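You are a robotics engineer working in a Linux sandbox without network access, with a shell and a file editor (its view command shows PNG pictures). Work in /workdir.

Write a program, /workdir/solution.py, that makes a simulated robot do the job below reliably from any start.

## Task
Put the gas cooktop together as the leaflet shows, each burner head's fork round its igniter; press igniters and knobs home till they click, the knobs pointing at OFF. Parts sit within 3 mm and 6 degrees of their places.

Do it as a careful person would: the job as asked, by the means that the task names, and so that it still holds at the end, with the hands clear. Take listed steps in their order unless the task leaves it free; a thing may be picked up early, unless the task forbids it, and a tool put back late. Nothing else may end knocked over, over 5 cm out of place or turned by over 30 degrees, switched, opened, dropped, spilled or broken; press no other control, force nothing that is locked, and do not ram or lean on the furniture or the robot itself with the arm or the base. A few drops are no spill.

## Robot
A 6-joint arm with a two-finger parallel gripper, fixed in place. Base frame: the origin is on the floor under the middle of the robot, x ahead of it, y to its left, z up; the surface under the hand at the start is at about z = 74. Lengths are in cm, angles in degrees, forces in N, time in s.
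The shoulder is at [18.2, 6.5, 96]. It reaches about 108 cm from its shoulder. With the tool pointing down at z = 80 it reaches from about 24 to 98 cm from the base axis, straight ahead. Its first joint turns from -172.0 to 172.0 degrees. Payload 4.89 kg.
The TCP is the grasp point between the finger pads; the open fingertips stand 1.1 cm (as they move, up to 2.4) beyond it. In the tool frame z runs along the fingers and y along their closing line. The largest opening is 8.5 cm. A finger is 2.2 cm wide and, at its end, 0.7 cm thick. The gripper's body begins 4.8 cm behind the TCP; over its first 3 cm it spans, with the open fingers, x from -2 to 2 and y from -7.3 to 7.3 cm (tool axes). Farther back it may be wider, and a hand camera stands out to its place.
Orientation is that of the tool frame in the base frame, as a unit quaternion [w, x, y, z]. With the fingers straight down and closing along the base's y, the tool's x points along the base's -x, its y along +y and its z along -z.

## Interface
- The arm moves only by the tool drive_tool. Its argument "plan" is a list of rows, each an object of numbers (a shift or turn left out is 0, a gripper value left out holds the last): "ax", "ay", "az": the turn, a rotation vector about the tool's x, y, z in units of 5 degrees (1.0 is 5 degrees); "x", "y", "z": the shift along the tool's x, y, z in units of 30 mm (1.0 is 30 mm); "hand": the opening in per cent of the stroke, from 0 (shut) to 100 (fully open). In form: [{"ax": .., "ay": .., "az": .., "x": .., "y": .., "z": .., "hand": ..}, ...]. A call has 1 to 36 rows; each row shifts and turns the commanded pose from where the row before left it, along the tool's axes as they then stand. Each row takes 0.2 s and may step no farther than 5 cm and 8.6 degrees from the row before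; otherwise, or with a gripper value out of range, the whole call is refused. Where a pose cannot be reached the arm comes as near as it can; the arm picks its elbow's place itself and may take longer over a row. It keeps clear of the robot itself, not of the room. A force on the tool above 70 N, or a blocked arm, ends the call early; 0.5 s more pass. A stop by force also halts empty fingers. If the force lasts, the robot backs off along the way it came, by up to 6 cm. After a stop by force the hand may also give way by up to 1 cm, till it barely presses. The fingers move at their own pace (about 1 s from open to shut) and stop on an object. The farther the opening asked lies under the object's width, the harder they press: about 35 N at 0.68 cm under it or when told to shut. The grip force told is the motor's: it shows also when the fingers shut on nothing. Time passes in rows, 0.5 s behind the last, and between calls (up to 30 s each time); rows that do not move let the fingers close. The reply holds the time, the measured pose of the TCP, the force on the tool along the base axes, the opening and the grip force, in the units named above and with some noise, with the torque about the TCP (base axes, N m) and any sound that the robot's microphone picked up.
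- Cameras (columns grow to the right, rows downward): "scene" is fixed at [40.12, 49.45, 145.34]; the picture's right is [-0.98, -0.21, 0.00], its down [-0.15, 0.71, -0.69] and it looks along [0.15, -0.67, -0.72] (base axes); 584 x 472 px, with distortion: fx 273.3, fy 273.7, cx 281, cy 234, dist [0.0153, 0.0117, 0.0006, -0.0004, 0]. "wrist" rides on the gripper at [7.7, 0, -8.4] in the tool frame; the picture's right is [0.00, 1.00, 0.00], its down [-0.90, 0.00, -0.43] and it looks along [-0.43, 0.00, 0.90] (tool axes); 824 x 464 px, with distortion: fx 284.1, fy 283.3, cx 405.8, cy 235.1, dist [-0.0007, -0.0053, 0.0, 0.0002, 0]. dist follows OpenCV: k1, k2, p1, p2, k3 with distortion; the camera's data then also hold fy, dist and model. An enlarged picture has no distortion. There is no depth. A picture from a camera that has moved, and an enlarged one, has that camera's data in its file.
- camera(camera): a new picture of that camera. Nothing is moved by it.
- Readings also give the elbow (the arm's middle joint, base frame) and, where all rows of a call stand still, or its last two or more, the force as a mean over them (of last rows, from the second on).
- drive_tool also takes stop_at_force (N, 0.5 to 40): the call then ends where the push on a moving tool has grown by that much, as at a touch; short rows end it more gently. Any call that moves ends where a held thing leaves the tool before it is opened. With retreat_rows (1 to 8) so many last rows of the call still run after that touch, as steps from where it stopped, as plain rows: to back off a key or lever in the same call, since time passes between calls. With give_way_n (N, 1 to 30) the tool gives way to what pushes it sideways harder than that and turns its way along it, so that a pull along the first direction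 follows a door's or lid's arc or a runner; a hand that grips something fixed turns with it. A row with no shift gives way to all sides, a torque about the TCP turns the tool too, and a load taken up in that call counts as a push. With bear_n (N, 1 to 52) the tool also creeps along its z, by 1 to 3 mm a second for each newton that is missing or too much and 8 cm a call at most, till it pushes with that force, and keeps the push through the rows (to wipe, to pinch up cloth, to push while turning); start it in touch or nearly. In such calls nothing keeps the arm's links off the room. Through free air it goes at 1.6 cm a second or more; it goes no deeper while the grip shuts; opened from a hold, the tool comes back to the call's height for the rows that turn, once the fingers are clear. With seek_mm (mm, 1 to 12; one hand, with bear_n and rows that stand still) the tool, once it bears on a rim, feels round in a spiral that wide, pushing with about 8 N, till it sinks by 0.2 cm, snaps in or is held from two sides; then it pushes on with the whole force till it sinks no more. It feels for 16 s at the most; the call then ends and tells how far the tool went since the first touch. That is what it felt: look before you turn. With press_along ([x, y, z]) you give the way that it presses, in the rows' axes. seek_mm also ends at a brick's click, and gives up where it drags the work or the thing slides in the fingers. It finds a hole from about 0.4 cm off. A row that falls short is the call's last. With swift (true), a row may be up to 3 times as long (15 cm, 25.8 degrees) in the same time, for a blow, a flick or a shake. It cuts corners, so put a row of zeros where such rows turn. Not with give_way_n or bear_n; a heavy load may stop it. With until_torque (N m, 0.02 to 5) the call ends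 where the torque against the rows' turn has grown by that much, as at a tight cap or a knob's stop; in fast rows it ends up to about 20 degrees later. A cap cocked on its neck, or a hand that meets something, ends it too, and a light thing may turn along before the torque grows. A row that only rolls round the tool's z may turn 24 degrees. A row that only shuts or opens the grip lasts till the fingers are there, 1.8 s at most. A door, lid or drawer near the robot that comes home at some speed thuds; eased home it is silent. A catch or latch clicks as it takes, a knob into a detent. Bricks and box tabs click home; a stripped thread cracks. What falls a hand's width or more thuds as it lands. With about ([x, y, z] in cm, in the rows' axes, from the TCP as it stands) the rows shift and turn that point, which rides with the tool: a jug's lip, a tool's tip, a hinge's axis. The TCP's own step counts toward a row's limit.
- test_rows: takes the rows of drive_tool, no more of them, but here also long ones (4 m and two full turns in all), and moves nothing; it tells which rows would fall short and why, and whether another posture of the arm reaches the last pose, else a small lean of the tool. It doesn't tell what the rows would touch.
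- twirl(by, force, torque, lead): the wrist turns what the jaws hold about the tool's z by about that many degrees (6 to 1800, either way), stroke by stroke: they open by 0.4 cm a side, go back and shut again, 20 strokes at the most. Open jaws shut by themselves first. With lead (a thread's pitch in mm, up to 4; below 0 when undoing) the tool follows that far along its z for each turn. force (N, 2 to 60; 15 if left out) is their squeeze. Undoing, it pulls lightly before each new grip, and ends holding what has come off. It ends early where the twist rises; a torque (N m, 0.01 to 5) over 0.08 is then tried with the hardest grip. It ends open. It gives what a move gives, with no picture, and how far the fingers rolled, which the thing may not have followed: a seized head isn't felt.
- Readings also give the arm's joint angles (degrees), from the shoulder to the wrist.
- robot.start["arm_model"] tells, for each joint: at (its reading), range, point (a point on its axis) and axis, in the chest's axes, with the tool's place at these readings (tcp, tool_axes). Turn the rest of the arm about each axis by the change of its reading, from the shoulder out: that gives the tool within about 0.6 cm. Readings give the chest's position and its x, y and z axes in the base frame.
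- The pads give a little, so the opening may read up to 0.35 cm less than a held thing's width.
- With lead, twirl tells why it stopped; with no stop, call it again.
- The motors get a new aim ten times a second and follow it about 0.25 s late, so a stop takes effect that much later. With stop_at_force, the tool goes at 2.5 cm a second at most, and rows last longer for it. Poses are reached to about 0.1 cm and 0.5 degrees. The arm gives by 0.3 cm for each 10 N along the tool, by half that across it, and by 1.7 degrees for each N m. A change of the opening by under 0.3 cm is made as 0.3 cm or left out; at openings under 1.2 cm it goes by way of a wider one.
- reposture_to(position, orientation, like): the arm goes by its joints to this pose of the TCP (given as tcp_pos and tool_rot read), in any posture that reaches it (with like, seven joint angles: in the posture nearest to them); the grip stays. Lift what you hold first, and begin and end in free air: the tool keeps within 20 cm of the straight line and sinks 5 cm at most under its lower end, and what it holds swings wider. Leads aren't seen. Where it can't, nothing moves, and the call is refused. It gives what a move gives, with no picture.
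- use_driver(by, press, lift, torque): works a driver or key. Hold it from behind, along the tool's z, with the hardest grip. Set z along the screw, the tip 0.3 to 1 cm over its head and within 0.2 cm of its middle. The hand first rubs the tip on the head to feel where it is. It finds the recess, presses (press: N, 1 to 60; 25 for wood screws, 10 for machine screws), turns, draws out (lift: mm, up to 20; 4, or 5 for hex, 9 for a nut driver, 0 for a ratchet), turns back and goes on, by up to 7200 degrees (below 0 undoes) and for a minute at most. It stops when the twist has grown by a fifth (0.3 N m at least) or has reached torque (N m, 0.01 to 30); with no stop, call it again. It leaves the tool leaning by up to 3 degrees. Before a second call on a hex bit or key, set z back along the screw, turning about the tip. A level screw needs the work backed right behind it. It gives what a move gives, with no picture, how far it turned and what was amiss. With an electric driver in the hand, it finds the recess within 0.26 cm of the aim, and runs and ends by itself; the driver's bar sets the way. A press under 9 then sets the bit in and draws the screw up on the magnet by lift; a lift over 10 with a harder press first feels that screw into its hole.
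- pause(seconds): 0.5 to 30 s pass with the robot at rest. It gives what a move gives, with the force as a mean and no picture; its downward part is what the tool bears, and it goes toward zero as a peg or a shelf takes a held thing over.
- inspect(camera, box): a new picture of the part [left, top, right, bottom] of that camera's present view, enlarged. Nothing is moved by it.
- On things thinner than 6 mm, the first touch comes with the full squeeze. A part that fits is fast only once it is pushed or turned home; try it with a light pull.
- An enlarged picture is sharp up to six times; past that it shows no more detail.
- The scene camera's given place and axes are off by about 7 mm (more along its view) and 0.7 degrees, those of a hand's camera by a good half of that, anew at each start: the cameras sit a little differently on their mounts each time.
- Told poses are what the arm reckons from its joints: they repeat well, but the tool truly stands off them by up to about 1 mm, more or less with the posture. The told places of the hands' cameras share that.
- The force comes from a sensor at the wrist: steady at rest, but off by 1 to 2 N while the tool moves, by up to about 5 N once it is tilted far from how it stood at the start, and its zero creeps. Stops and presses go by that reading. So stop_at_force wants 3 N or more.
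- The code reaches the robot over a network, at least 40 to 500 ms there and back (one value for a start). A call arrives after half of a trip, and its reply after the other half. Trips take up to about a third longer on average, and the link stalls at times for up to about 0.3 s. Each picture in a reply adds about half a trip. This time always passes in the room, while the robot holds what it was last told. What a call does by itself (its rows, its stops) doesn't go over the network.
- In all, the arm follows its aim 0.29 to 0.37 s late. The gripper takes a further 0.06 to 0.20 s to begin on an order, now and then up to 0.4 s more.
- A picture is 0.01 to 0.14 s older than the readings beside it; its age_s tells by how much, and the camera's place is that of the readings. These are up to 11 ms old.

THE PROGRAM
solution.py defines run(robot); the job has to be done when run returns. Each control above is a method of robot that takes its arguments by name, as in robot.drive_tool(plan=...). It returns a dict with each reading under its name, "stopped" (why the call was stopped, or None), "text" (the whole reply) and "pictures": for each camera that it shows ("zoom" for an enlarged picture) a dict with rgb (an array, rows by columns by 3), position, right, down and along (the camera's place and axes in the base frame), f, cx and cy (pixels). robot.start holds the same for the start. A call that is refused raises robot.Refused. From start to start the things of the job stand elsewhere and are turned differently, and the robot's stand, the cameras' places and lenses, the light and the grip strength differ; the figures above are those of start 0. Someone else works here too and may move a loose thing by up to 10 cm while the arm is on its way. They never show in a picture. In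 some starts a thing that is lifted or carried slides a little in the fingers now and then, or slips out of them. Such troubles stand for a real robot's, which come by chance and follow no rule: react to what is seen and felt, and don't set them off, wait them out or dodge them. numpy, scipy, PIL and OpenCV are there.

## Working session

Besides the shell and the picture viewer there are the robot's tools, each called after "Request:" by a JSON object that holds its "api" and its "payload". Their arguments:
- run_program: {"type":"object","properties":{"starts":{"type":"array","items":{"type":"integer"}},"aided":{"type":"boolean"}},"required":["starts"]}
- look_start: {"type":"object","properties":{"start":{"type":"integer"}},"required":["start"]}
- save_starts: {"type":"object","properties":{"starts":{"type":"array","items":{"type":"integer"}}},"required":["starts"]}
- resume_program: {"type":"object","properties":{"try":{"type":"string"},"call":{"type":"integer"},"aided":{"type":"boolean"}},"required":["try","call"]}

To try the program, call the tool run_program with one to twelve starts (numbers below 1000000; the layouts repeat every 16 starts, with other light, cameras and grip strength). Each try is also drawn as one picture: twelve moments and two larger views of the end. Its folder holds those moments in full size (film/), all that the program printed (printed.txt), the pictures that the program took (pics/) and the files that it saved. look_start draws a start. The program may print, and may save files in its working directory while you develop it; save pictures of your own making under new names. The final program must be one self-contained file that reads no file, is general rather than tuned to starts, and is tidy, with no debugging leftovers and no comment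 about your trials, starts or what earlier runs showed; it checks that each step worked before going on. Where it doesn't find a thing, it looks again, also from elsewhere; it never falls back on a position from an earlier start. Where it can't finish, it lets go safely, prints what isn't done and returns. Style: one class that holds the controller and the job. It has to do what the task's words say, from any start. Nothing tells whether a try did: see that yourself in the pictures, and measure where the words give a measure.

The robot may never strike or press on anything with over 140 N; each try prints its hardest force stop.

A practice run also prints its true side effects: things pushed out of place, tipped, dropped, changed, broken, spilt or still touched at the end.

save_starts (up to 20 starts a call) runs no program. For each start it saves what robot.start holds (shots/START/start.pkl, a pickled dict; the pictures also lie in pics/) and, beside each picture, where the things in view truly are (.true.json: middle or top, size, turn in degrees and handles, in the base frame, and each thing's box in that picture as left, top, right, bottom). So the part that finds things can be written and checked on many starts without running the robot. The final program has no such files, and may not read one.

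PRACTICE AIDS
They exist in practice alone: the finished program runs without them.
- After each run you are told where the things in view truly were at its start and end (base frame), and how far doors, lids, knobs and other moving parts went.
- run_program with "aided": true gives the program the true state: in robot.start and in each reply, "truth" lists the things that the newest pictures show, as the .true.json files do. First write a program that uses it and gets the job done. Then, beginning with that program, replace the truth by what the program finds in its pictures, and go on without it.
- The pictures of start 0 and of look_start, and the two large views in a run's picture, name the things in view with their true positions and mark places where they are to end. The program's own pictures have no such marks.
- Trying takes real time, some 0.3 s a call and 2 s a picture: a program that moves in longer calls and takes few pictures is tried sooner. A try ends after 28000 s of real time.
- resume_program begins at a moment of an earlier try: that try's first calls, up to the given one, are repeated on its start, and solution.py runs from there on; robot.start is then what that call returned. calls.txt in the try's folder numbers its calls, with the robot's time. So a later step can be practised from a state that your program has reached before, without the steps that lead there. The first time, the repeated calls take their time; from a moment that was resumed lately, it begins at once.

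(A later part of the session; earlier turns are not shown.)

View /workdir/v/scene0.png

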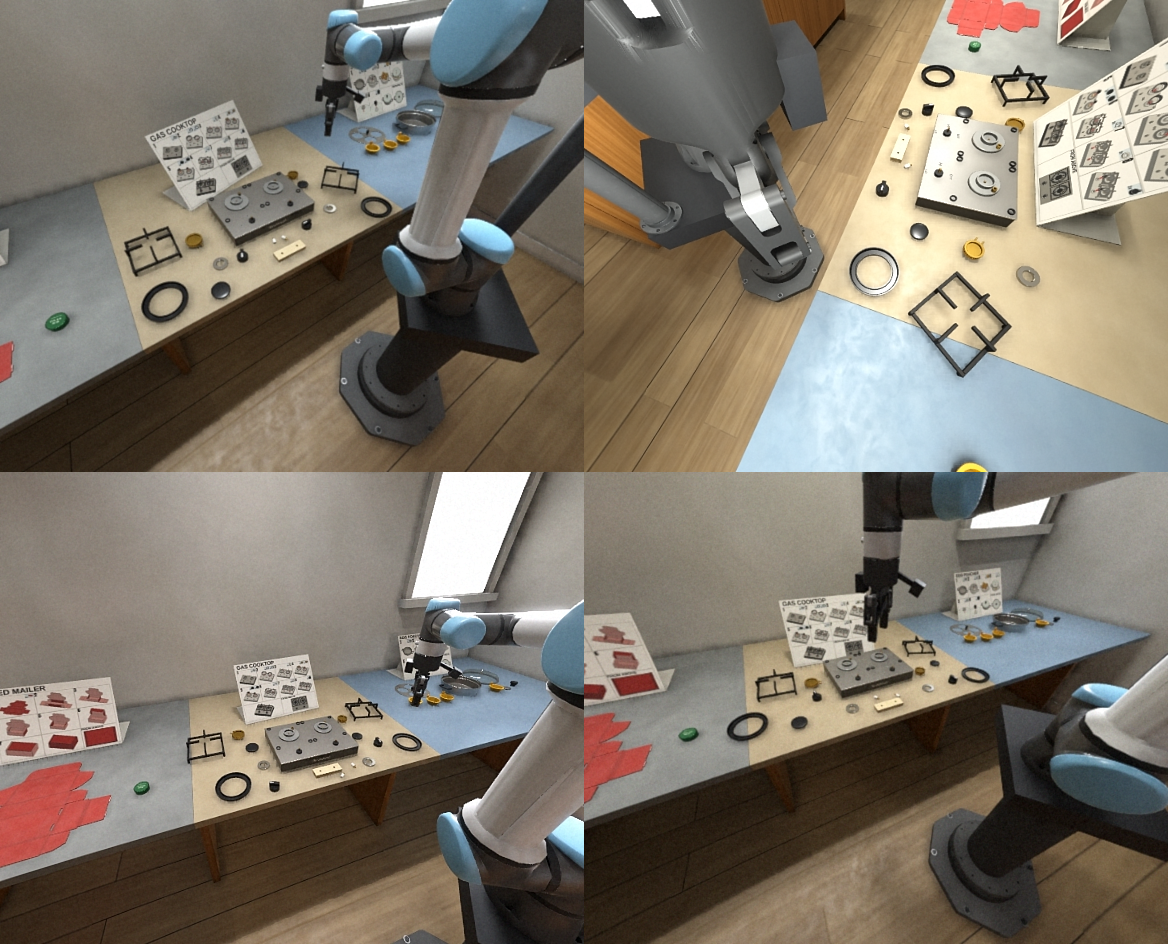

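View /workdir/v/scene1.png

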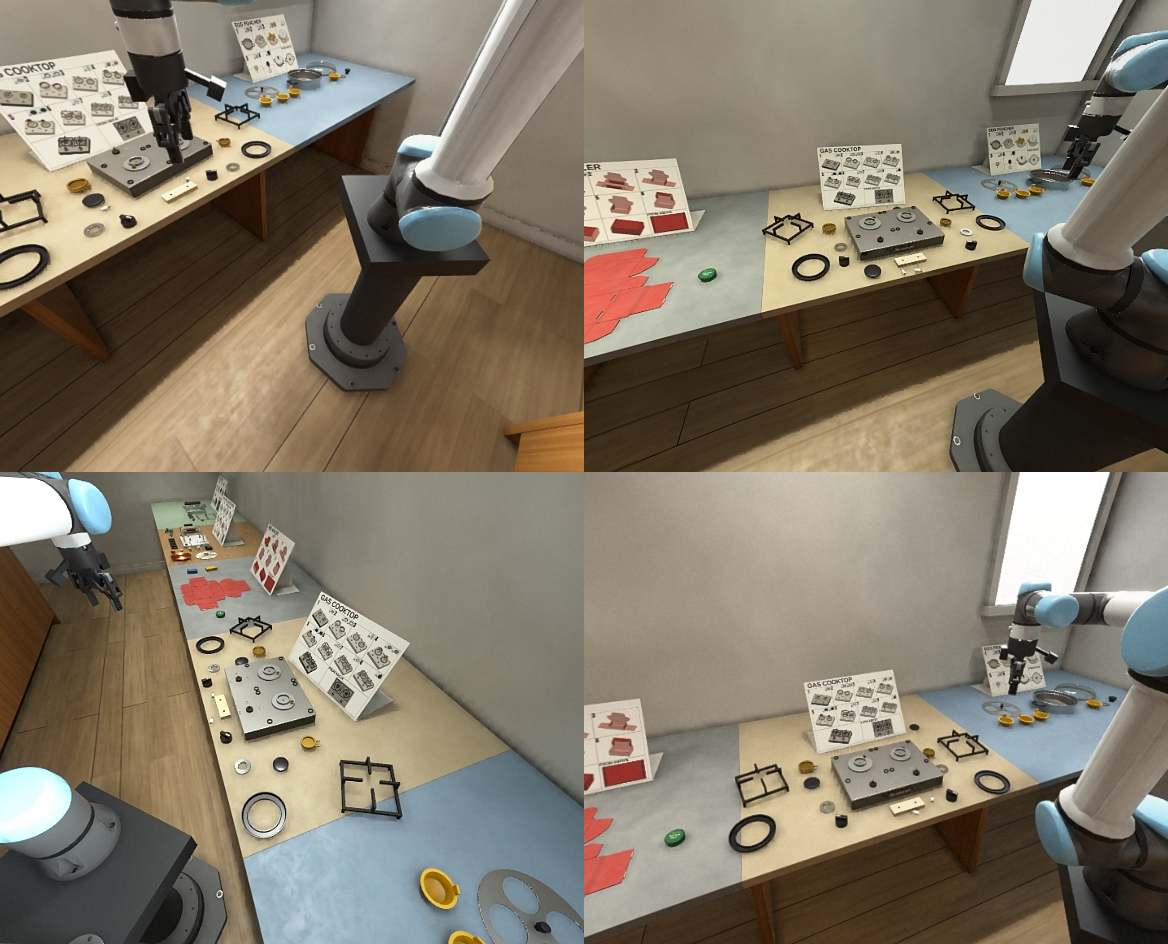

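View /workdir/v/wrist0.png

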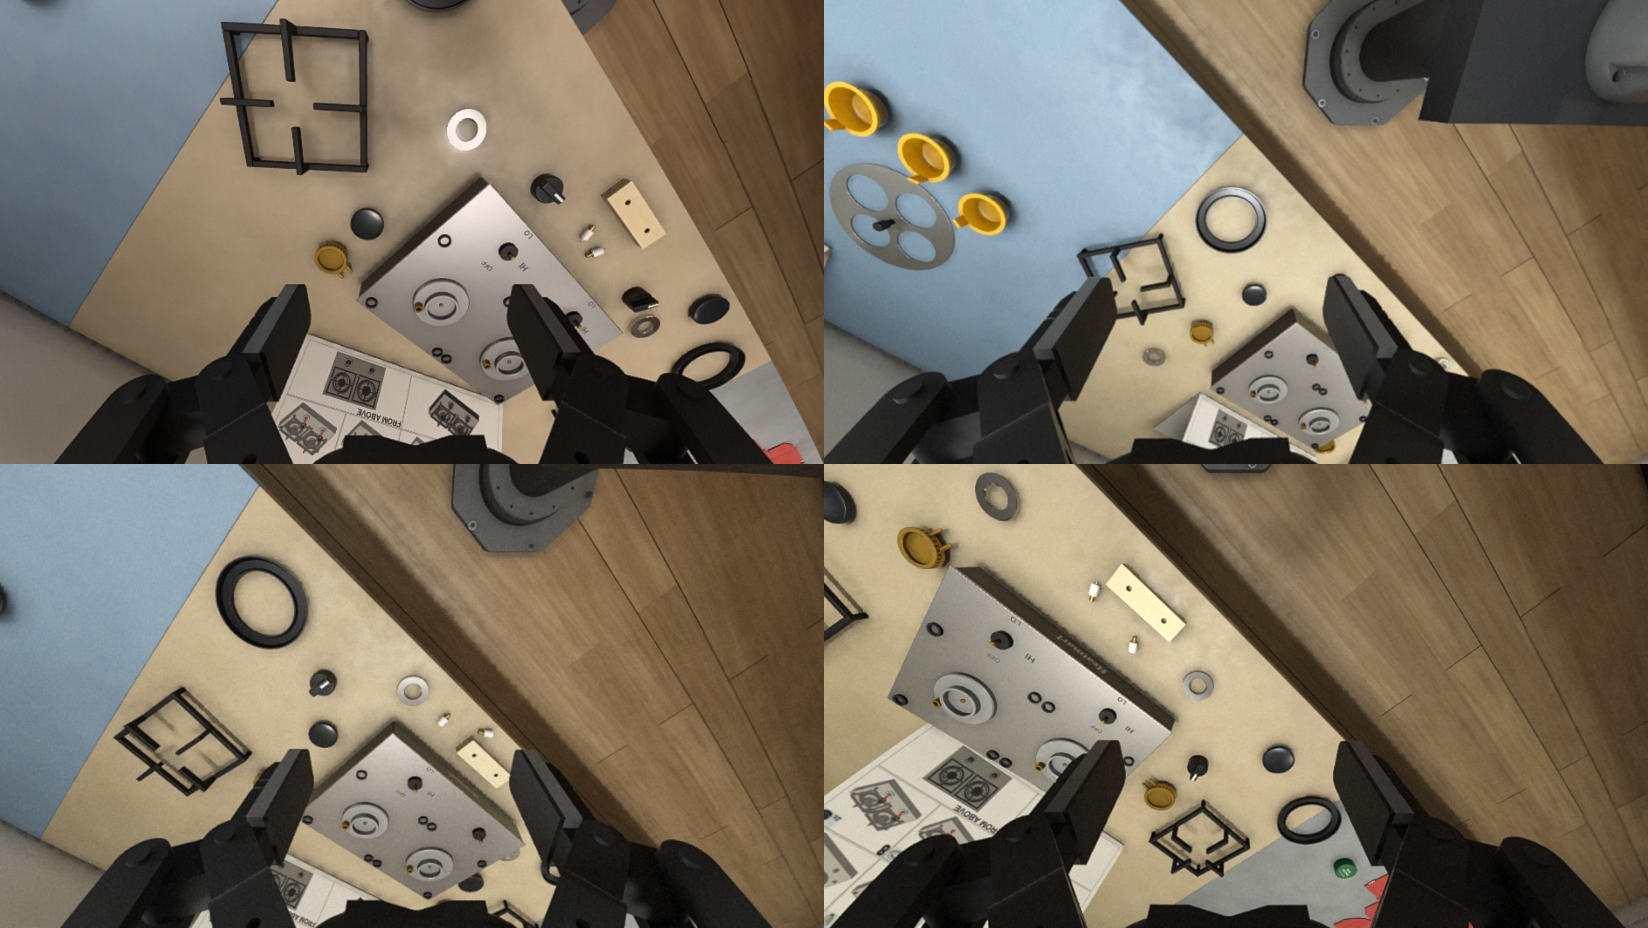

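```bash
cd /workdir && mkdir -p dev && cat > dev/base.py <<'E'
import numpy as np, cv2, pickle, os, time
from scipy.spatial.transform import Rotation as Rot
def q2R(q): return Rot.from_quat([q[1],q[2],q[3],q[0]]).as_matrix()
def down(yaw):
    "tool down; yaw = direction (deg) in which the camera looks (tool -x)"
    a=np.radians(yaw); x=-np.array([np.cos(a),np.sin(a),0]); z=np.array([0,0,-1.]); return np.column_stack([x,np.cross(z,x),z])
def ry(d): return Rot.from_euler('y',d,degrees=True).as_matrix()
def rx(d): return Rot.from_euler('x',d,degrees=True).as_matrix()
def rz(d): return Rot.from_euler('z',d,degrees=True).as_matrix()
class B:
    def __init__(s,robot):
        s.r=robot; s.take(robot.start); s.n=0; s.log=[]
    def take(s,o):
        s.o=o; s.p=np.array(o['tcp_pos']); s.R=q2R(o['tool_rot']); return o
    def rows(s,p,R,step=4.5,turn=8,hand=None,p0=None,R0=None):
        p0=s.p if p0 is None else p0; R0=s.R if R0 is None else R0
        rv=Rot.from_matrix(R0.T@R).as_rotvec(degrees=True); d=np.array(p)-p0
        n=int(max(1,np.ceil(np.linalg.norm(d)/step),np.ceil(np.linalg.norm(rv)/turn)))
        out=[];C=R0
        for i in range(n):
            t=C.T@d/n/3; a=rv/n/5
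            row=dict(x=t[0],y=t[1],z=t[2],ax=a[0],ay=a[1],az=a[2]); row={k:float(v) for k,v in row.items()}
            if hand is not None: row['hand']=float(hand)
            out.append(row); C=C@Rot.from_rotvec(rv/n,degrees=True).as_matrix()
        return out
    def go(s,p,R=None,step=4.5,turn=8,hand=None,still=0,**kw):
        R=s.R if R is None else R
        rows=s.rows(p,R,step,turn,hand)+[{}]*still
        for i in range(0,len(rows),36):
            o=s.take(s.r.drive_tool(plan=rows[i:i+36],**kw))
            if o['stopped']: break
        print('go',np.round(p,2),'->',o['tcp_pos'],'dR %.2f'%np.degrees(Rot.from_matrix(s.R.T@R).magnitude()),'F',o['force'],'T',o['torque'],'w',o['width'],o['finger_force'],'t',o['t'],o['stopped'],list(o.get('pictures',{})))
        return o
    def hand(s,cm):
        o=s.take(s.r.drive_tool(plan=[{'hand':float(np.clip(cm/8.5*100,0,100))}]))
        print('hand',cm,o['width'],o['finger_force'],o['force'],o['t'],o['stopped']); return o
    def save(s,name,pic):
        pickle.dump(dict(pic=pic,p=s.p,R=s.R,o={k:v for k,v in s.o.items() if k!='pictures'}),open(name+'.pkl','wb'))
    def shot(s,name,cam='wrist'):
        o=s.take(s.r.camera(camera=cam)); s.save(name,o['pictures'][cam]); return o['pictures'][cam]
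    def zoom(s,name,box,cam='wrist'):
        o=s.take(s.r.inspect(camera=cam,box=[int(v) for v in box])); s.save(name,o['pictures']['zoom']); return o['pictures']['zoom']
def proj(pic,P):
    d=np.asarray(P,float)-pic['position']; z=d@pic['along']
    x=d@pic['right']/z;y=d@pic['down']/z
    if 'dist' in pic:
        k1,k2,p1,p2,k3=pic['dist'];r=x*x+y*y;g=1+k1*r+k2*r*r+k3*r**3
        x,y=x*g+2*p1*x*y+p2*(r+2*x*x),y*g+p1*(r+2*y*y)+2*p2*x*y
    return np.stack([pic['cx']+pic['f']*x,pic['cy']+pic.get('fy',pic['f'])*y],-1)
E
cat > dev/e1.py <<'E'
def run(robot):
    print(os.getcwd(), os.path.exists('/workdir/dev/base.py'), [a for a in dir(robot) if not a.startswith('_')])
    b=B(robot)
    c=np.array([65.8,-28.5,77.6]); a=np.radians(-135); ex=np.array([np.cos(a),np.sin(a),0]); ey=np.array([-np.sin(a),np.cos(a),0]); ez=np.array([0,0,1.])
    o=b.go(c-8*ey+28*ez, down(-45)@ry(-20))
    print(o['text']); print(o.keys())
    p=b.shot('a')
    b.zoom('z1',[206,0,606,232])
    print(b.o['text']); print({k:(v if k!='rgb' else v.shape) for k,v in b.o['pictures']['zoom'].items()})
    o=b.go(c-4*ey+32*ez, down(-45)@ry(-50))
    p=b.shot('b')
    b.zoom('z2',[206,0,606,300])
    b.zoom('z3',[140,90,270,215],'scene')
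    print(robot.test_rows(plan=[{'x':-20}]))
E
cat dev/base.py dev/e1.py > solution.py
```

```text
(no output)
```

Request:
{"api": "run_program", "payload": {"starts": [0], "aided": true}}

```text
start 0: the program crashed; ended at 2 s after 2 calls; force stops 0; side effects: none; picture: runs/003_start0/film.png
truly, at the start (base frame, cm): two-burner cooktop body middle [65.8, -28.5, 77.6], turned -135.0 degrees; large drip ring middle [82.5, 16.3, 74.6], turned -15.0 degrees; large burner head middle [83.6, -6.7, 75.0], turned 146.0 degrees; large flame cap middle [68.0, 9.8, 74.7], turned -135.0 degrees; pan support middle [96.0, -0.4, 76.7], turned 44.0 degrees; chrome bezel middle [71.9, 0.1, 74.4], turned 148.0 degrees; small drip ring middle [21.6, -38.8, 74.6], turned 72.0 degrees; small burner head middle [58.1, -52.7, 75.0], turned 33.0 degrees; small flame cap middle [52.2, -47.5, 74.7], turned -17.0 degrees; pan support middle [36.6, -54.1, 76.7], turned 87.0 degrees; chrome bezel middle [39.4, -34.5, 74.4], turned 5.0 degrees; gas knob middle [65.6, -3.8, 75.5], turned 21.0 degrees; white igniter middle [56.9, -13.1, 74.6], turned -63.0 degrees; gas knob middle [46.9, -22.9, 75.5], turned -40.0 degrees; white igniter middle [53.7, -15.2, 74.6], turned 155.0 degrees; igniter holder middle [50.7, -9.5, 74.8], turned -135.0 degrees
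truly, at the end (base frame, cm): two-burner cooktop body middle [65.8, -28.5, 77.6], turned -135.0 degrees; large drip ring middle [82.5, 16.3, 74.6], turned -15.0 degrees; large burner head middle [83.6, -6.7, 75.0], turned 146.0 degrees; large flame cap middle [68.0, 9.8, 74.7], turned -135.0 degrees; pan support middle [96.0, -0.4, 76.7], turned 44.0 degrees; chrome bezel middle [71.9, 0.1, 74.4], turned 148.0 degrees; small drip ring middle [21.6, -38.8, 74.6], turned 72.0 degrees; small burner head middle [58.1, -52.7, 75.0], turned 33.0 degrees; small flame cap middle [52.2, -47.5, 74.7], turned -17.0 degrees; pan support middle [36.6, -54.1, 76.7], turned 87.0 degrees; chrome bezel middle [39.4, -34.5, 74.4], turned 5.0 degrees; gas knob middle [65.6, -3.8, 75.5], turned 21.0 degrees; gas knob middle [46.9, -22.9, 75.5], turned -40.0 degrees; white igniter middle [53.7, -15.2, 74.6], turned 155.0 degrees; igniter holder middle [50.7, -9.5, 74.8], turned -135.0 degrees; gas cooktop leaflet middle [91.5, -45.0, 87.3], turned -117.0 degrees
/workdir/runs/003_start0 True ['Refused', 'start']
go [ 60.14 -22.84 105.6 ] -> [60.21, -22.8, 105.61] dR 0.09 F [-0.1, 0.7, 0.3] T [-0.09, -0.01, 0.0] w 8.53 0.2 t 2.3 None []
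t: 2.3
tcp_pos: [60.21, -22.8, 105.61]
tool_rot: [0.161, 0.377, 0.91, -0.067]
force: [-0.1, 0.7, 0.3]
torque: [-0.09, -0.01, 0.0]
width: 8.53
finger_force: 0.2
joint angles: [-34.5, 4.3, 0.0, 105.8, 129.8, 93.6, 9.9]
elbow: [9.0, -1.2, 138.4]
joints allow a turn about the tool's z of: [160.0, -180.0]
chest position: [-0.01, -0.01, 96.0]
chest axes: [[1.0, 0.0001, 0.0], [-0.0001, 1.0, 0.0], [0.0, 0.0, 1.0]]
dict_keys(['stopped', 'text', 't', 'tcp_pos', 'tool_rot', 'force', 'torque', 'width', 'finger_force', 'joint angles', 'elbow', "joints allow a turn about the tool's z of", 'chest position', 'chest axes', 'truth', 'pictures'])
Traceback (most recent call last):
  File "solution.py", line 56, in run
    p=b.shot('a')
  File "solution.py", line 40, in shot
    o=s.take(s.r.camera(camera=cam)); s.save(name,o['pictures'][cam]); return o['pictures'][cam]
  File "solution.py", line 14, in take
    s.o=o; s.p=np.array(o['tcp_pos']); s.R=q2R(o['tool_rot']); return o
                        ~^^^^^^^^^^^
KeyError: 'tcp_pos'
```

```bash
cd /workdir && python3 - <<'E'
s=open('dev/base.py').read()
s=s.replace("""        s.o=o; s.p=np""","""        s.o=o
        if 'tcp_pos' not in o: return o
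        s.p=np""")
open('dev/base.py','w').write(s)
E
cat dev/base.py dev/e1.py > solution.py
```

```text
(no output)
```

Request:
{"api": "run_program", "payload": {"starts": [0], "aided": true}}

```text
start 0: the program ran to its end; ended at 5 s after 8 calls; force stops 0; side effects: none; picture: runs/004_start0/film.png
truly, at the start (base frame, cm): two-burner cooktop body middle [65.8, -28.5, 77.6], turned -135.0 degrees; large drip ring middle [82.5, 16.3, 74.6], turned -15.0 degrees; large burner head middle [83.6, -6.7, 75.0], turned 146.0 degrees; large flame cap middle [68.0, 9.8, 74.7], turned -135.0 degrees; pan support middle [96.0, -0.4, 76.7], turned 44.0 degrees; chrome bezel middle [71.9, 0.1, 74.4], turned 148.0 degrees; small drip ring middle [21.6, -38.8, 74.6], turned 72.0 degrees; small burner head middle [58.1, -52.7, 75.0], turned 33.0 degrees; small flame cap middle [52.2, -47.5, 74.7], turned -17.0 degrees; pan support middle [36.6, -54.1, 76.7], turned 87.0 degrees; chrome bezel middle [39.4, -34.5, 74.4], turned 5.0 degrees; gas knob middle [65.6, -3.8, 75.5], turned 21.0 degrees; white igniter middle [56.9, -13.1, 74.6], turned -63.0 degrees; gas knob middle [46.9, -22.9, 75.5], turned -40.0 degrees; white igniter middle [53.7, -15.2, 74.6], turned 155.0 degrees; igniter holder middle [50.7, -9.5, 74.8], turned -135.0 degrees
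truly, at the end (base frame, cm): two-burner cooktop body middle [65.8, -28.5, 77.6], turned -135.0 degrees; large drip ring middle [82.5, 16.3, 74.6], turned -15.0 degrees; large burner head middle [83.6, -6.7, 75.0], turned 146.0 degrees; large flame cap middle [68.0, 9.8, 74.7], turned -135.0 degrees; pan support middle [96.0, -0.4, 76.7], turned 44.0 degrees; chrome bezel middle [71.9, 0.1, 74.4], turned 148.0 degrees; small drip ring middle [21.6, -38.8, 74.6], turned 72.0 degrees; small burner head middle [58.1, -52.7, 75.0], turned 33.0 degrees; small flame cap middle [52.2, -47.5, 74.7], turned -17.0 degrees; pan support middle [36.6, -54.1, 76.7], turned 87.0 degrees; chrome bezel middle [39.4, -34.5, 74.4], turned 5.0 degrees; gas knob middle [65.6, -3.8, 75.5], turned 21.0 degrees; gas knob middle [46.9, -22.9, 75.5], turned -40.0 degrees; white igniter middle [53.7, -15.2, 74.6], turned 155.0 degrees; igniter holder middle [50.7, -9.5, 74.8], turned -135.0 degrees; gas cooktop leaflet middle [91.5, -45.0, 87.3], turned -117.0 degrees
d (1 is at the shoulder); short by 18.8 cm and 0.0 degrees; no clear posture reaches the last pose from here)', 'would fall short': 'row 1 (row 1: joint 3 at its end (1 is at the shoulder); short by 18.8 cm and 0.0 degrees; no clear posture reaches the last pose from here)', 'truth': [{'name': 'two-burner cooktop body', 'centre': [65.8, -28.5, 77.6], 'size': [34.2, 24.7, 7.3], 'yaw': -135.0, 'tilt': 0, 'foot_top_z': [74.0, 81.3]}, {'name': 'large drip ring', 'centre': [82.5, 16.3, 74.6], 'size': [13.0, 13.0, 1.2], 'yaw': -15.0, 'tilt': 0, 'foot_top_z': [74.0, 75.2]}, {'name': 'large burner head', 'centre': [83.6, -6.7, 75.0], 'size': [7.2, 5.8, 2.1], 'yaw': 146.0, 'tilt': 0, 'foot_top_z': [74.0, 76.1]}, {'name': 'large flame cap',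 'centre': [68.0, 9.8, 74.7], 'size': [5.8, 5.8, 1.4], 'yaw': -135.0, 'tilt': 0, 'foot_top_z': [74.0, 75.4]}, {'name': 'pan support', 'centre': [96.0, -0.4, 76.7], 'size': [15.1, 15.1, 5.4], 'yaw': 44.0, 'tilt': 0, 'foot_top_z': [74.0, 79.4]}, {'name': 'chrome bezel', 'centre': [71.9, 0.1, 74.4], 'size': [5.0, 5.0, 0.8], 'yaw': 148.0, 'tilt': 0, 'foot_top_z': [74.0, 74.8]}, {'name': 'small drip ring', 'centre': [21.6, -38.8, 74.6], 'size': [12.0, 12.0, 1.2], 'yaw': 72.0, 'tilt': 0, 'foot_top_z': [74.0, 75.2]}, {'name': 'small burner head', 'centre': [58.1, -52.7, 75.0], 'size': [6.2, 4.8, 2.1], 'yaw': 33.0, 'tilt': 0, 'foot_top_z': [74.0, 76.1]}, {'name': 'small flame cap', 'centre': [52.2, -47.5, 74.7], 'size': [4.8, 4.8, 1.4], 'yaw': -17.0, 'tilt': 0, 'foot_top_z': [74.0, 75.4]}, {'name': 'pan support', 'centre': [36.6, -54.1, 76.7], 'size': [15.1, 15.1, 5.4], 'yaw': 87.0, 'tilt': 0, 'foot_top_z': [74.0, 79.4]}, {'name': 'chrome bezel', 'centre': [39.4, -34.5, 74.4], 'size': [5.0, 5.0, 0.8], 'yaw': 5.0, 'tilt': 0, 'foot_top_z': [74.0, 74.8]}, {'name': 'gas knob', 'centre': [65.6, -3.8, 75.5], 'size': [3.8, 3.8, 3.0], 'yaw': 21.0, 'tilt': 0, 'foot_top_z': [74.0, 77.0]}, {'name': 'gas knob', 'centre': [46.9, -22.9, 75.5], 'size': [3.8, 3.8, 3.0], 'yaw': -40.0, 'tilt': 0, 'foot_top_z': [74.0, 77.0]}, {'name': 'white igniter', 'centre': [53.7, -15.2, 74.6], 'size': [1.2, 1.2, 2.9], 'yaw': 155.0, 'tilt': 90, 'foot_top_z': [74.0, 75.2]}, {'name': 'igniter holder', 'centre': [50.7, -9.5, 74.8], 'size': [11.0, 3.6, 1.6], 'yaw': -135.0, 'tilt': 0, 'foot_top_z': [74.0, 75.6]}, {'name': 'gas cooktop leaflet', 'centre': [91.5, -45.0, 87.3], 'size': [42.0, 19.3, 26.5], 'yaw': -117.0, 'tilt': 0, 'foot_top_z': [74.0, 100.5]}], 'pictures': {}}
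```

```bash
cd /workdir && ls -R runs/004_start0 && cut -c1-600 runs/004_start0/printed.txt | tail -n +14; cat runs/004_start0/calls.txt | cut -c1-300; python3 - <<'E'
import pickle,cv2,numpy as np
for n in 'a b z1 z2 z3'.split():
    d=pickle.load(open(f'runs/004_start0/{n}.pkl','rb'));im=d['pic']['rgb']
    if n!='z3': im=im[::-1,::-1]
    cv2.imwrite(f'v/{n}.png',im[...,::-1]);print(n,im.shape)
E
```

```text
runs/004_start0:
a.pkl
b.pkl
calls.txt
film
film.png
pics
printed.txt
solution.py
z1.pkl
z2.pkl
z3.pkl

runs/004_start0/film:
00_0s.png
01_0s.png
02_0s.png
03_0s.png
04_0s.png
05_0s.png
06_5s.png
07_5s.png
08_5s.png
09_5s.png
10_5s.png
11_5s.png

runs/004_start0/pics:
000_scene.json
000_scene.png
000_wrist.json
000_wrist.png
002_wrist.json
002_wrist.png
003_zoom.json
003_zoom.png
005_wrist.json
005_wrist.png
006_zoom.json
006_zoom.png
007_zoom.json
007_zoom.png
chest axes: [[1.0, 0.0001, 0.0], [-0.0001, 1.0, 0.0], [0.0, 0.0, 1.0]]
dict_keys(['stopped', 'text', 't', 'tcp_pos', 'tool_rot', 'force', 'torque', 'width', 'finger_force', 'joint angles', 'elbow', "joints allow a turn about the tool's z of", 'chest position', 'chest axes', 'truth', 'pictures'])
1.96 times; it has an f, cx and cy of its own
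{'position': array([ 52.91, -15.58, 110.91]), 'right': array([ 0.7077,  0.7065, -0.0014]), 'down': array([ 0.4953, -0.4947,  0.7141]), 'along': array([ 0.5038, -0.5061, -0.7   ]), 'f': 556.8, 'cx': 411.7, 'cy': 466.0, 'age_s': 0.051, 'rgb': (460, 824, 3)}
go [ 62.97 -25.67 109.6 ] -> [62.93, -25.7, 109.57] dR 0.16 F [-0.7, 0.8, -0.2] T [-0.07, -0.07, -0.01] w 8.53 0.1 t 4.1 None []
{'stopped': None, 'text': 'would fall short: row 1 (row 1: joint 3 at its end (1 is at the shoulder); short by 18.8 cm and 0.0 degrees; no clear posture reaches the last pose from here)', 'would fall short': 'row 1 (row 1: joint 3 at its end (1 is at the shoulder); short by 18.8 cm and 0.0 degrees; no clear posture reaches the last pose from here)', 'truth': [{'name': 'two-burner cooktop body', 'centre': [65.8, -28.5, 77.6], 'size': [34.2, 24.7, 7.3], 'yaw': -135.0, 'tilt': 0, 'foot_top_z': [74.0, 81.3]}, {'name': 'large drip ring', 'centre': [82.5, 16.3, 74.6], 'size': [13.0, 13.0, 1.2], 'yaw
1 2.3 s drive_tool
2 2.4 s camera
3 2.5 s inspect
4 4.1 s drive_tool
5 4.2 s camera
6 4.3 s inspect
7 4.5 s inspect
8 4.7 s test_rows
a (464, 824, 3)
b (464, 824, 3)
z1 (460, 824, 3)
z2 (460, 824, 3)
z3 (475, 584, 3)
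```

View /workdir/v/b.png

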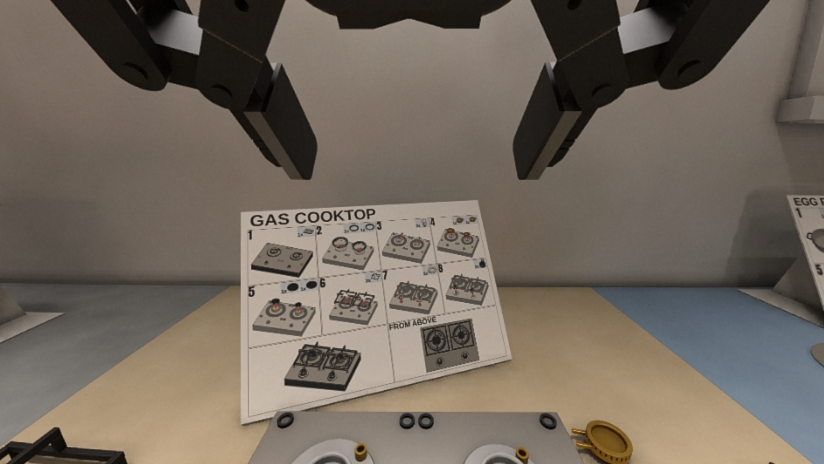

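View /workdir/v/z3.png

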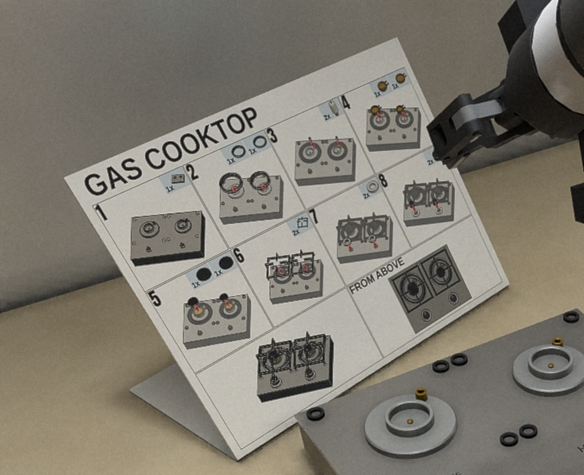

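```bash
cd /workdir && cat >> dev/base.py <<'E'
CAM=np.array([7.7,0,-8.4]); ALONG=np.array([-0.4289,0,0.9033])
def aim(b,P,yaw,tilt,dist,up=0):
    "camera looks at P; yaw azimuth of the view; tilt from vertical"
    R=down(yaw)@ry(25.4-tilt-up)
    v=down(yaw)@ry(-tilt)@np.array([0,0,1.])
    return b.go(np.asarray(P)-dist*v-R@CAM,R)
def zoom_at(b,name,P,half):
    R=b.R; pic=dict(position=b.p+R@CAM,right=R[:,1],down=R@np.array([-.9033,0,-.4289]),along=R@ALONG,f=284.1,cx=405.8,cy=235.1)
    u=proj(pic,P); h=max(38.7,half*284/np.linalg.norm(P-pic['position'])); w=h*824/464
    return b.zoom(name,[max(0,u[0]-w),max(0,u[1]-h),min(824,u[0]+w),min(464,u[1]+h)])
E
cat > dev/e1.py <<'E'
def run(robot):
    b=B(robot)
    c=np.array([65.8,-28.5,77.6]); a=np.radians(-135); ex=np.array([np.cos(a),np.sin(a),0]); ey=np.array([-np.sin(a),np.cos(a),0]); ez=np.array([0,0,1.])
    o=b.go(c-4*ey+32*ez, down(-45)@ry(-50))
    fl=lambda l,t,r,bb:[824-r,464-bb,824-l,464-t]
    b.zoom('L1',fl(245,215,385,295)); b.zoom('L2',fl(365,205,505,285)); b.zoom('L3',fl(245,270,385,350)); b.zoom('L4',fl(365,250,505,330)); b.zoom('L5',fl(255,325,395,405)); b.zoom('L6',fl(380,308,520,388))
    top=c+ez*1.0
    aim(b,top,-45,0,32,up=15); b.shot('top'); zoom_at(b,'top1',top,14)
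    zoom_at(b,'top2',top+8*ex+4*ey,5); zoom_at(b,'top3',top-8*ex+4*ey,5); zoom_at(b,'top4',top+8*ex-8*ey,4); zoom_at(b,'top5',top-8*ex-8*ey,4)
    aim(b,top,-45,55,32,up=15); b.shot('obl'); zoom_at(b,'obl1',top,10)
    zoom_at(b,'obl2',top+8*ex+4*ey,4); zoom_at(b,'obl3',top-8*ex+4*ey,4); zoom_at(b,'obl4',top+8*ex-8*ey,3); zoom_at(b,'obl5',top-8*ex-8*ey,3)
    th=robot.start['truth']
    for i,t in enumerate(th):
        if 'body' in t['name'] or i in(4,5,9): continue
        P=np.array(t['centre']); yaw=np.degrees(np.arctan2(P[1],P[0]))
        print(i,t['name'],t['yaw'],yaw)
        b.go(np.r_[b.p[:2],max(b.p[2],92)])
        aim(b,P,yaw,8,27,up=17); zoom_at(b,f'p{i}a',P,max(t['size'])*.6)
        aim(b,P,yaw,55,24,up=10); zoom_at(b,f'p{i}b',P,max(t['size'])*.5)
E
cat dev/base.py dev/e1.py > solution.py
cat > dev/mont.py <<'E'
import sys,pickle,cv2,numpy as np,glob,os
def mont(ims,out,cols=2,names=None,scale=1):
    ims=[cv2.resize(i,None,fx=scale,fy=scale,interpolation=cv2.INTER_AREA) if scale!=1 else i.copy() for i in ims]
    H=max(i.shape[0] for i in ims);W=max(i.shape[1] for i in ims)
    ims=[np.ascontiguousarray(np.pad(i,((0,H-i.shape[0]),(0,W-i.shape[1]),(0,0)))) for i in ims]
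    if names:
        for i,n in zip(ims,names): cv2.putText(i,str(n),(4,14),0,.5,(255,0,255),1)
    while len(ims)%cols: ims.append(np.zeros_like(ims[0]))
    cv2.imwrite(out,np.vstack([np.hstack(ims[i:i+cols]) for i in range(0,len(ims),cols)])[...,::-1])
if __name__=='__main__':
    run,out,cols,scale=sys.argv[1:5]; names=sys.argv[5:]
    ims=[]
    for n in names:
        f=f'{run}/{n}.pkl'
        if os.path.exists(f): im=pickle.load(open(f,'rb'))['pic']['rgb'][::-1,::-1]
        else: im=cv2.imread(glob.glob(f'{run}/pics/{n}*.png')[0])[...,::-1]
        ims.append(np.ascontiguousarray(im))
    mont(ims,out,int(cols),names,float(scale))
E
```

```text
(no output)
```

Request:
{"api": "run_program", "payload": {"starts": [0], "aided": true}}

```text
start 0: the program ran to its end; ended at 78 s after 81 calls; force stops 0; side effects: none; picture: runs/005_start0/film.png
truly, at the start (base frame, cm): two-burner cooktop body middle [65.8, -28.5, 77.6], turned -135.0 degrees; large drip ring middle [82.5, 16.3, 74.6], turned -15.0 degrees; large burner head middle [83.6, -6.7, 75.0], turned 146.0 degrees; large flame cap middle [68.0, 9.8, 74.7], turned -135.0 degrees; pan support middle [96.0, -0.4, 76.7], turned 44.0 degrees; chrome bezel middle [71.9, 0.1, 74.4], turned 148.0 degrees; small drip ring middle [21.6, -38.8, 74.6], turned 72.0 degrees; small burner head middle [58.1, -52.7, 75.0], turned 33.0 degrees; small flame cap middle [52.2, -47.5, 74.7], turned -17.0 degrees; pan support middle [36.6, -54.1, 76.7], turned 87.0 degrees; chrome bezel middle [39.4, -34.5, 74.4], turned 5.0 degrees; gas knob middle [65.6, -3.8, 75.5], turned 21.0 degrees; white igniter middle [56.9, -13.1, 74.6], turned -63.0 degrees; gas knob middle [46.9, -22.9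, 75.5], turned -40.0 degrees; white igniter middle [53.7, -15.2, 74.6], turned 155.0 degrees; igniter holder middle [50.7, -9.5, 74.8], turned -135.0 degrees
truly, at the end (base frame, cm): two-burner cooktop body middle [65.8, -28.5, 77.6], turned -135.0 degrees; large drip ring middle [82.5, 16.3, 74.6], turned -15.0 degrees; large burner head middle [83.6, -6.7, 75.0], turned 146.0 degrees; large flame cap middle [68.0, 9.8, 74.7], turned -135.0 degrees; pan support middle [96.0, -0.4, 76.7], turned 44.0 degrees; chrome bezel middle [71.9, 0.1, 74.4], turned 148.0 degrees; small drip ring middle [21.6, -38.8, 74.6], turned 72.0 degrees; small burner head middle [58.1, -52.7, 75.0], turned 33.0 degrees; small flame cap middle [52.2, -47.5, 74.7], turned -17.0 degrees; pan support middle [36.6, -54.1, 76.7], turned 87.0 degrees; chrome bezel middle [39.4, -34.5, 74.4], turned 5.0 degrees; gas knob middle [65.6, -3.8, 75.5], turned 21.0 degrees; white igniter middle [56.9, -13.1, 74.6], turned -63.0 degrees; gas knob middle [46.9, -22.9, 75.5], turned -40.0 degrees; white igniter middle [53.7, -15.2, 74.6], turned 155.0 degrees; igniter holder middle [50.7, -9.5, 74.8], turned -135.0 degrees
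truly, parts that move: red mailer right inner wall turns from 90 (shut) to 0 (open) degrees: 0 at the start, 0 to 0 on the way, 0 at the end
5.0 -41.20650924224928
go [ 46.05 -41.86  92.  ] -> [46.04, -41.87, 92.0] dR 0.24 F [-0.4, 0.7, -0.5] T [-0.1, -0.07, 0.01] w 8.53 0.1 t 44.7 None []
go [ 42.32 -37.06  92.68] -> [42.34, -37.15, 92.66] dR 0.43 F [0.2, -0.1, 0.5] T [0.04, 0.02, 0.01] w 8.53 0.1 t 47.5 None []
go [ 33.1  -28.98  86.6 ] -> [33.92, -29.62, 87.13] dR 3.34 F [-0.3, 0.7, 0.5] T [-0.04, 0.0, -0.02] w 8.53 0.0 t 49.4 None []
11 gas knob 21.0 -3.315258014403364
go [ 33.92 -29.62  92.  ] -> [33.92, -29.63, 91.93] dR 0.16 F [-0.3, 0.6, -0.5] T [-0.09, -0.04, 0.0] w 8.53 0.1 t 50.6 None []
go [69.48 -4.02 93.78] -> [69.31, -3.94, 93.92] dR 0.26 F [0.4, -0.7, 0.4] T [0.11, 0.05, 0.01] w 8.53 0.0 t 54.2 None []
go [57.24 -3.32 87.7 ] -> [57.31, -3.22, 87.71] dR 0.14 F [-0.6, 0.7, 0.1] T [-0.07, -0.08, -0.05] w 8.53 0.2 t 57.1 None []
12 white igniter -63.0 -12.965196625304161
go [57.31 -3.22 92.  ] -> [57.35, -3.24, 91.95] dR 0.00 F [0.0, 0.6, 0.0] T [-0.05, 0.01, -0.04] w 8.53 0.1 t 58.4 None []
go [ 60.68 -13.97  92.88] -> [60.67, -13.94, 92.89] dR 0.38 F [-0.1, 0.2, -0.2] T [0.0, -0.02, 0.0] w 8.53 0.1 t 60.3 None []
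go [ 48.74 -11.22  86.8 ] -> [48.77, -11.23, 86.77] dR 0.33 F [-0.1, 0.5, -0.3] T [-0.08, -0.05, -0.05] w 8.53 0.1 t 62.3 None []
13 gas knob -40.0 -26.025004124617986
go [ 48.77 -11.23  92.  ] -> [48.79, -11.22, 92.0] dR 0.12 F [-0.6, 0.6, 0.3] T [-0.05, -0.04, -0.01] w 8.53 0.2 t 63.6 None []
go [ 50.39 -24.6   93.78] -> [50.39, -24.59, 93.81] dR 0.21 F [0.3, 0.2, -0.4] T [-0.03, 0.02, 0.01] w 8.53 0.1 t 65.5 None []
go [ 39.38 -19.23  87.7 ] -> [40.55, -19.8, 88.34] dR 4.01 F [0.2, 0.7, -0.4] T [-0.11, 0.01, -0.04] w 8.53 0.0 t 67.7 None []
14 white igniter 155.0 -15.804377776826545
go [ 40.55 -19.8   92.  ] -> [40.54, -19.81, 92.0] dR 0.19 F [-0.4, 0.7, 0.4] T [-0.07, 0.0, -0.01] w 8.53 0.1 t 68.7 None []
go [ 57.44 -16.26  92.88] -> [57.4, -16.18, 92.85] dR 0.30 F [0.1, -0.9, -0.1] T [0.14, -0.01, 0.01] w 8.53 0.1 t 70.4 None []
go [ 45.64 -12.92  86.8 ] -> [45.89, -12.99, 86.9] dR 0.36 F [-0.7, 0.5, 0.4] T [-0.03, -0.03, -0.01] w 8.53 0.0 t 72.5 None []
15 igniter holder -135.0 -10.612831913139507
go [ 45.89 -12.99  92.  ] -> [45.97, -13.03, 92.01] dR 0.16 F [0.4, 0.9, -0.3] T [-0.08, 0.02, -0.09] w 8.53 0.1 t 73.7 None []
go [ 54.52 -10.22  93.08] -> [54.54, -10.2, 92.99] dR 0.34 F [0.2, 0.1, 0.2] T [-0.03, 0.01, 0.0] w 8.53 0.0 t 75.4 None []
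go [42.47 -7.96 87.  ] -> [44.15, -8.37, 87.96] dR 6.12 F [1.1, 0.4, -0.4] T [-0.05, 0.1, -0.01] w 8.53 0.0 t 77.5 None []
```

```bash
cd /workdir && python3 dev/mont.py runs/005_start0 v/m1.png 2 1 L1 L2 L3 L4 L5 L6 && python3 dev/mont.py runs/005_start0 v/m2.png 2 1 top1 obl1 top2 obl2 top4 obl4
```

```text
(no output)
```

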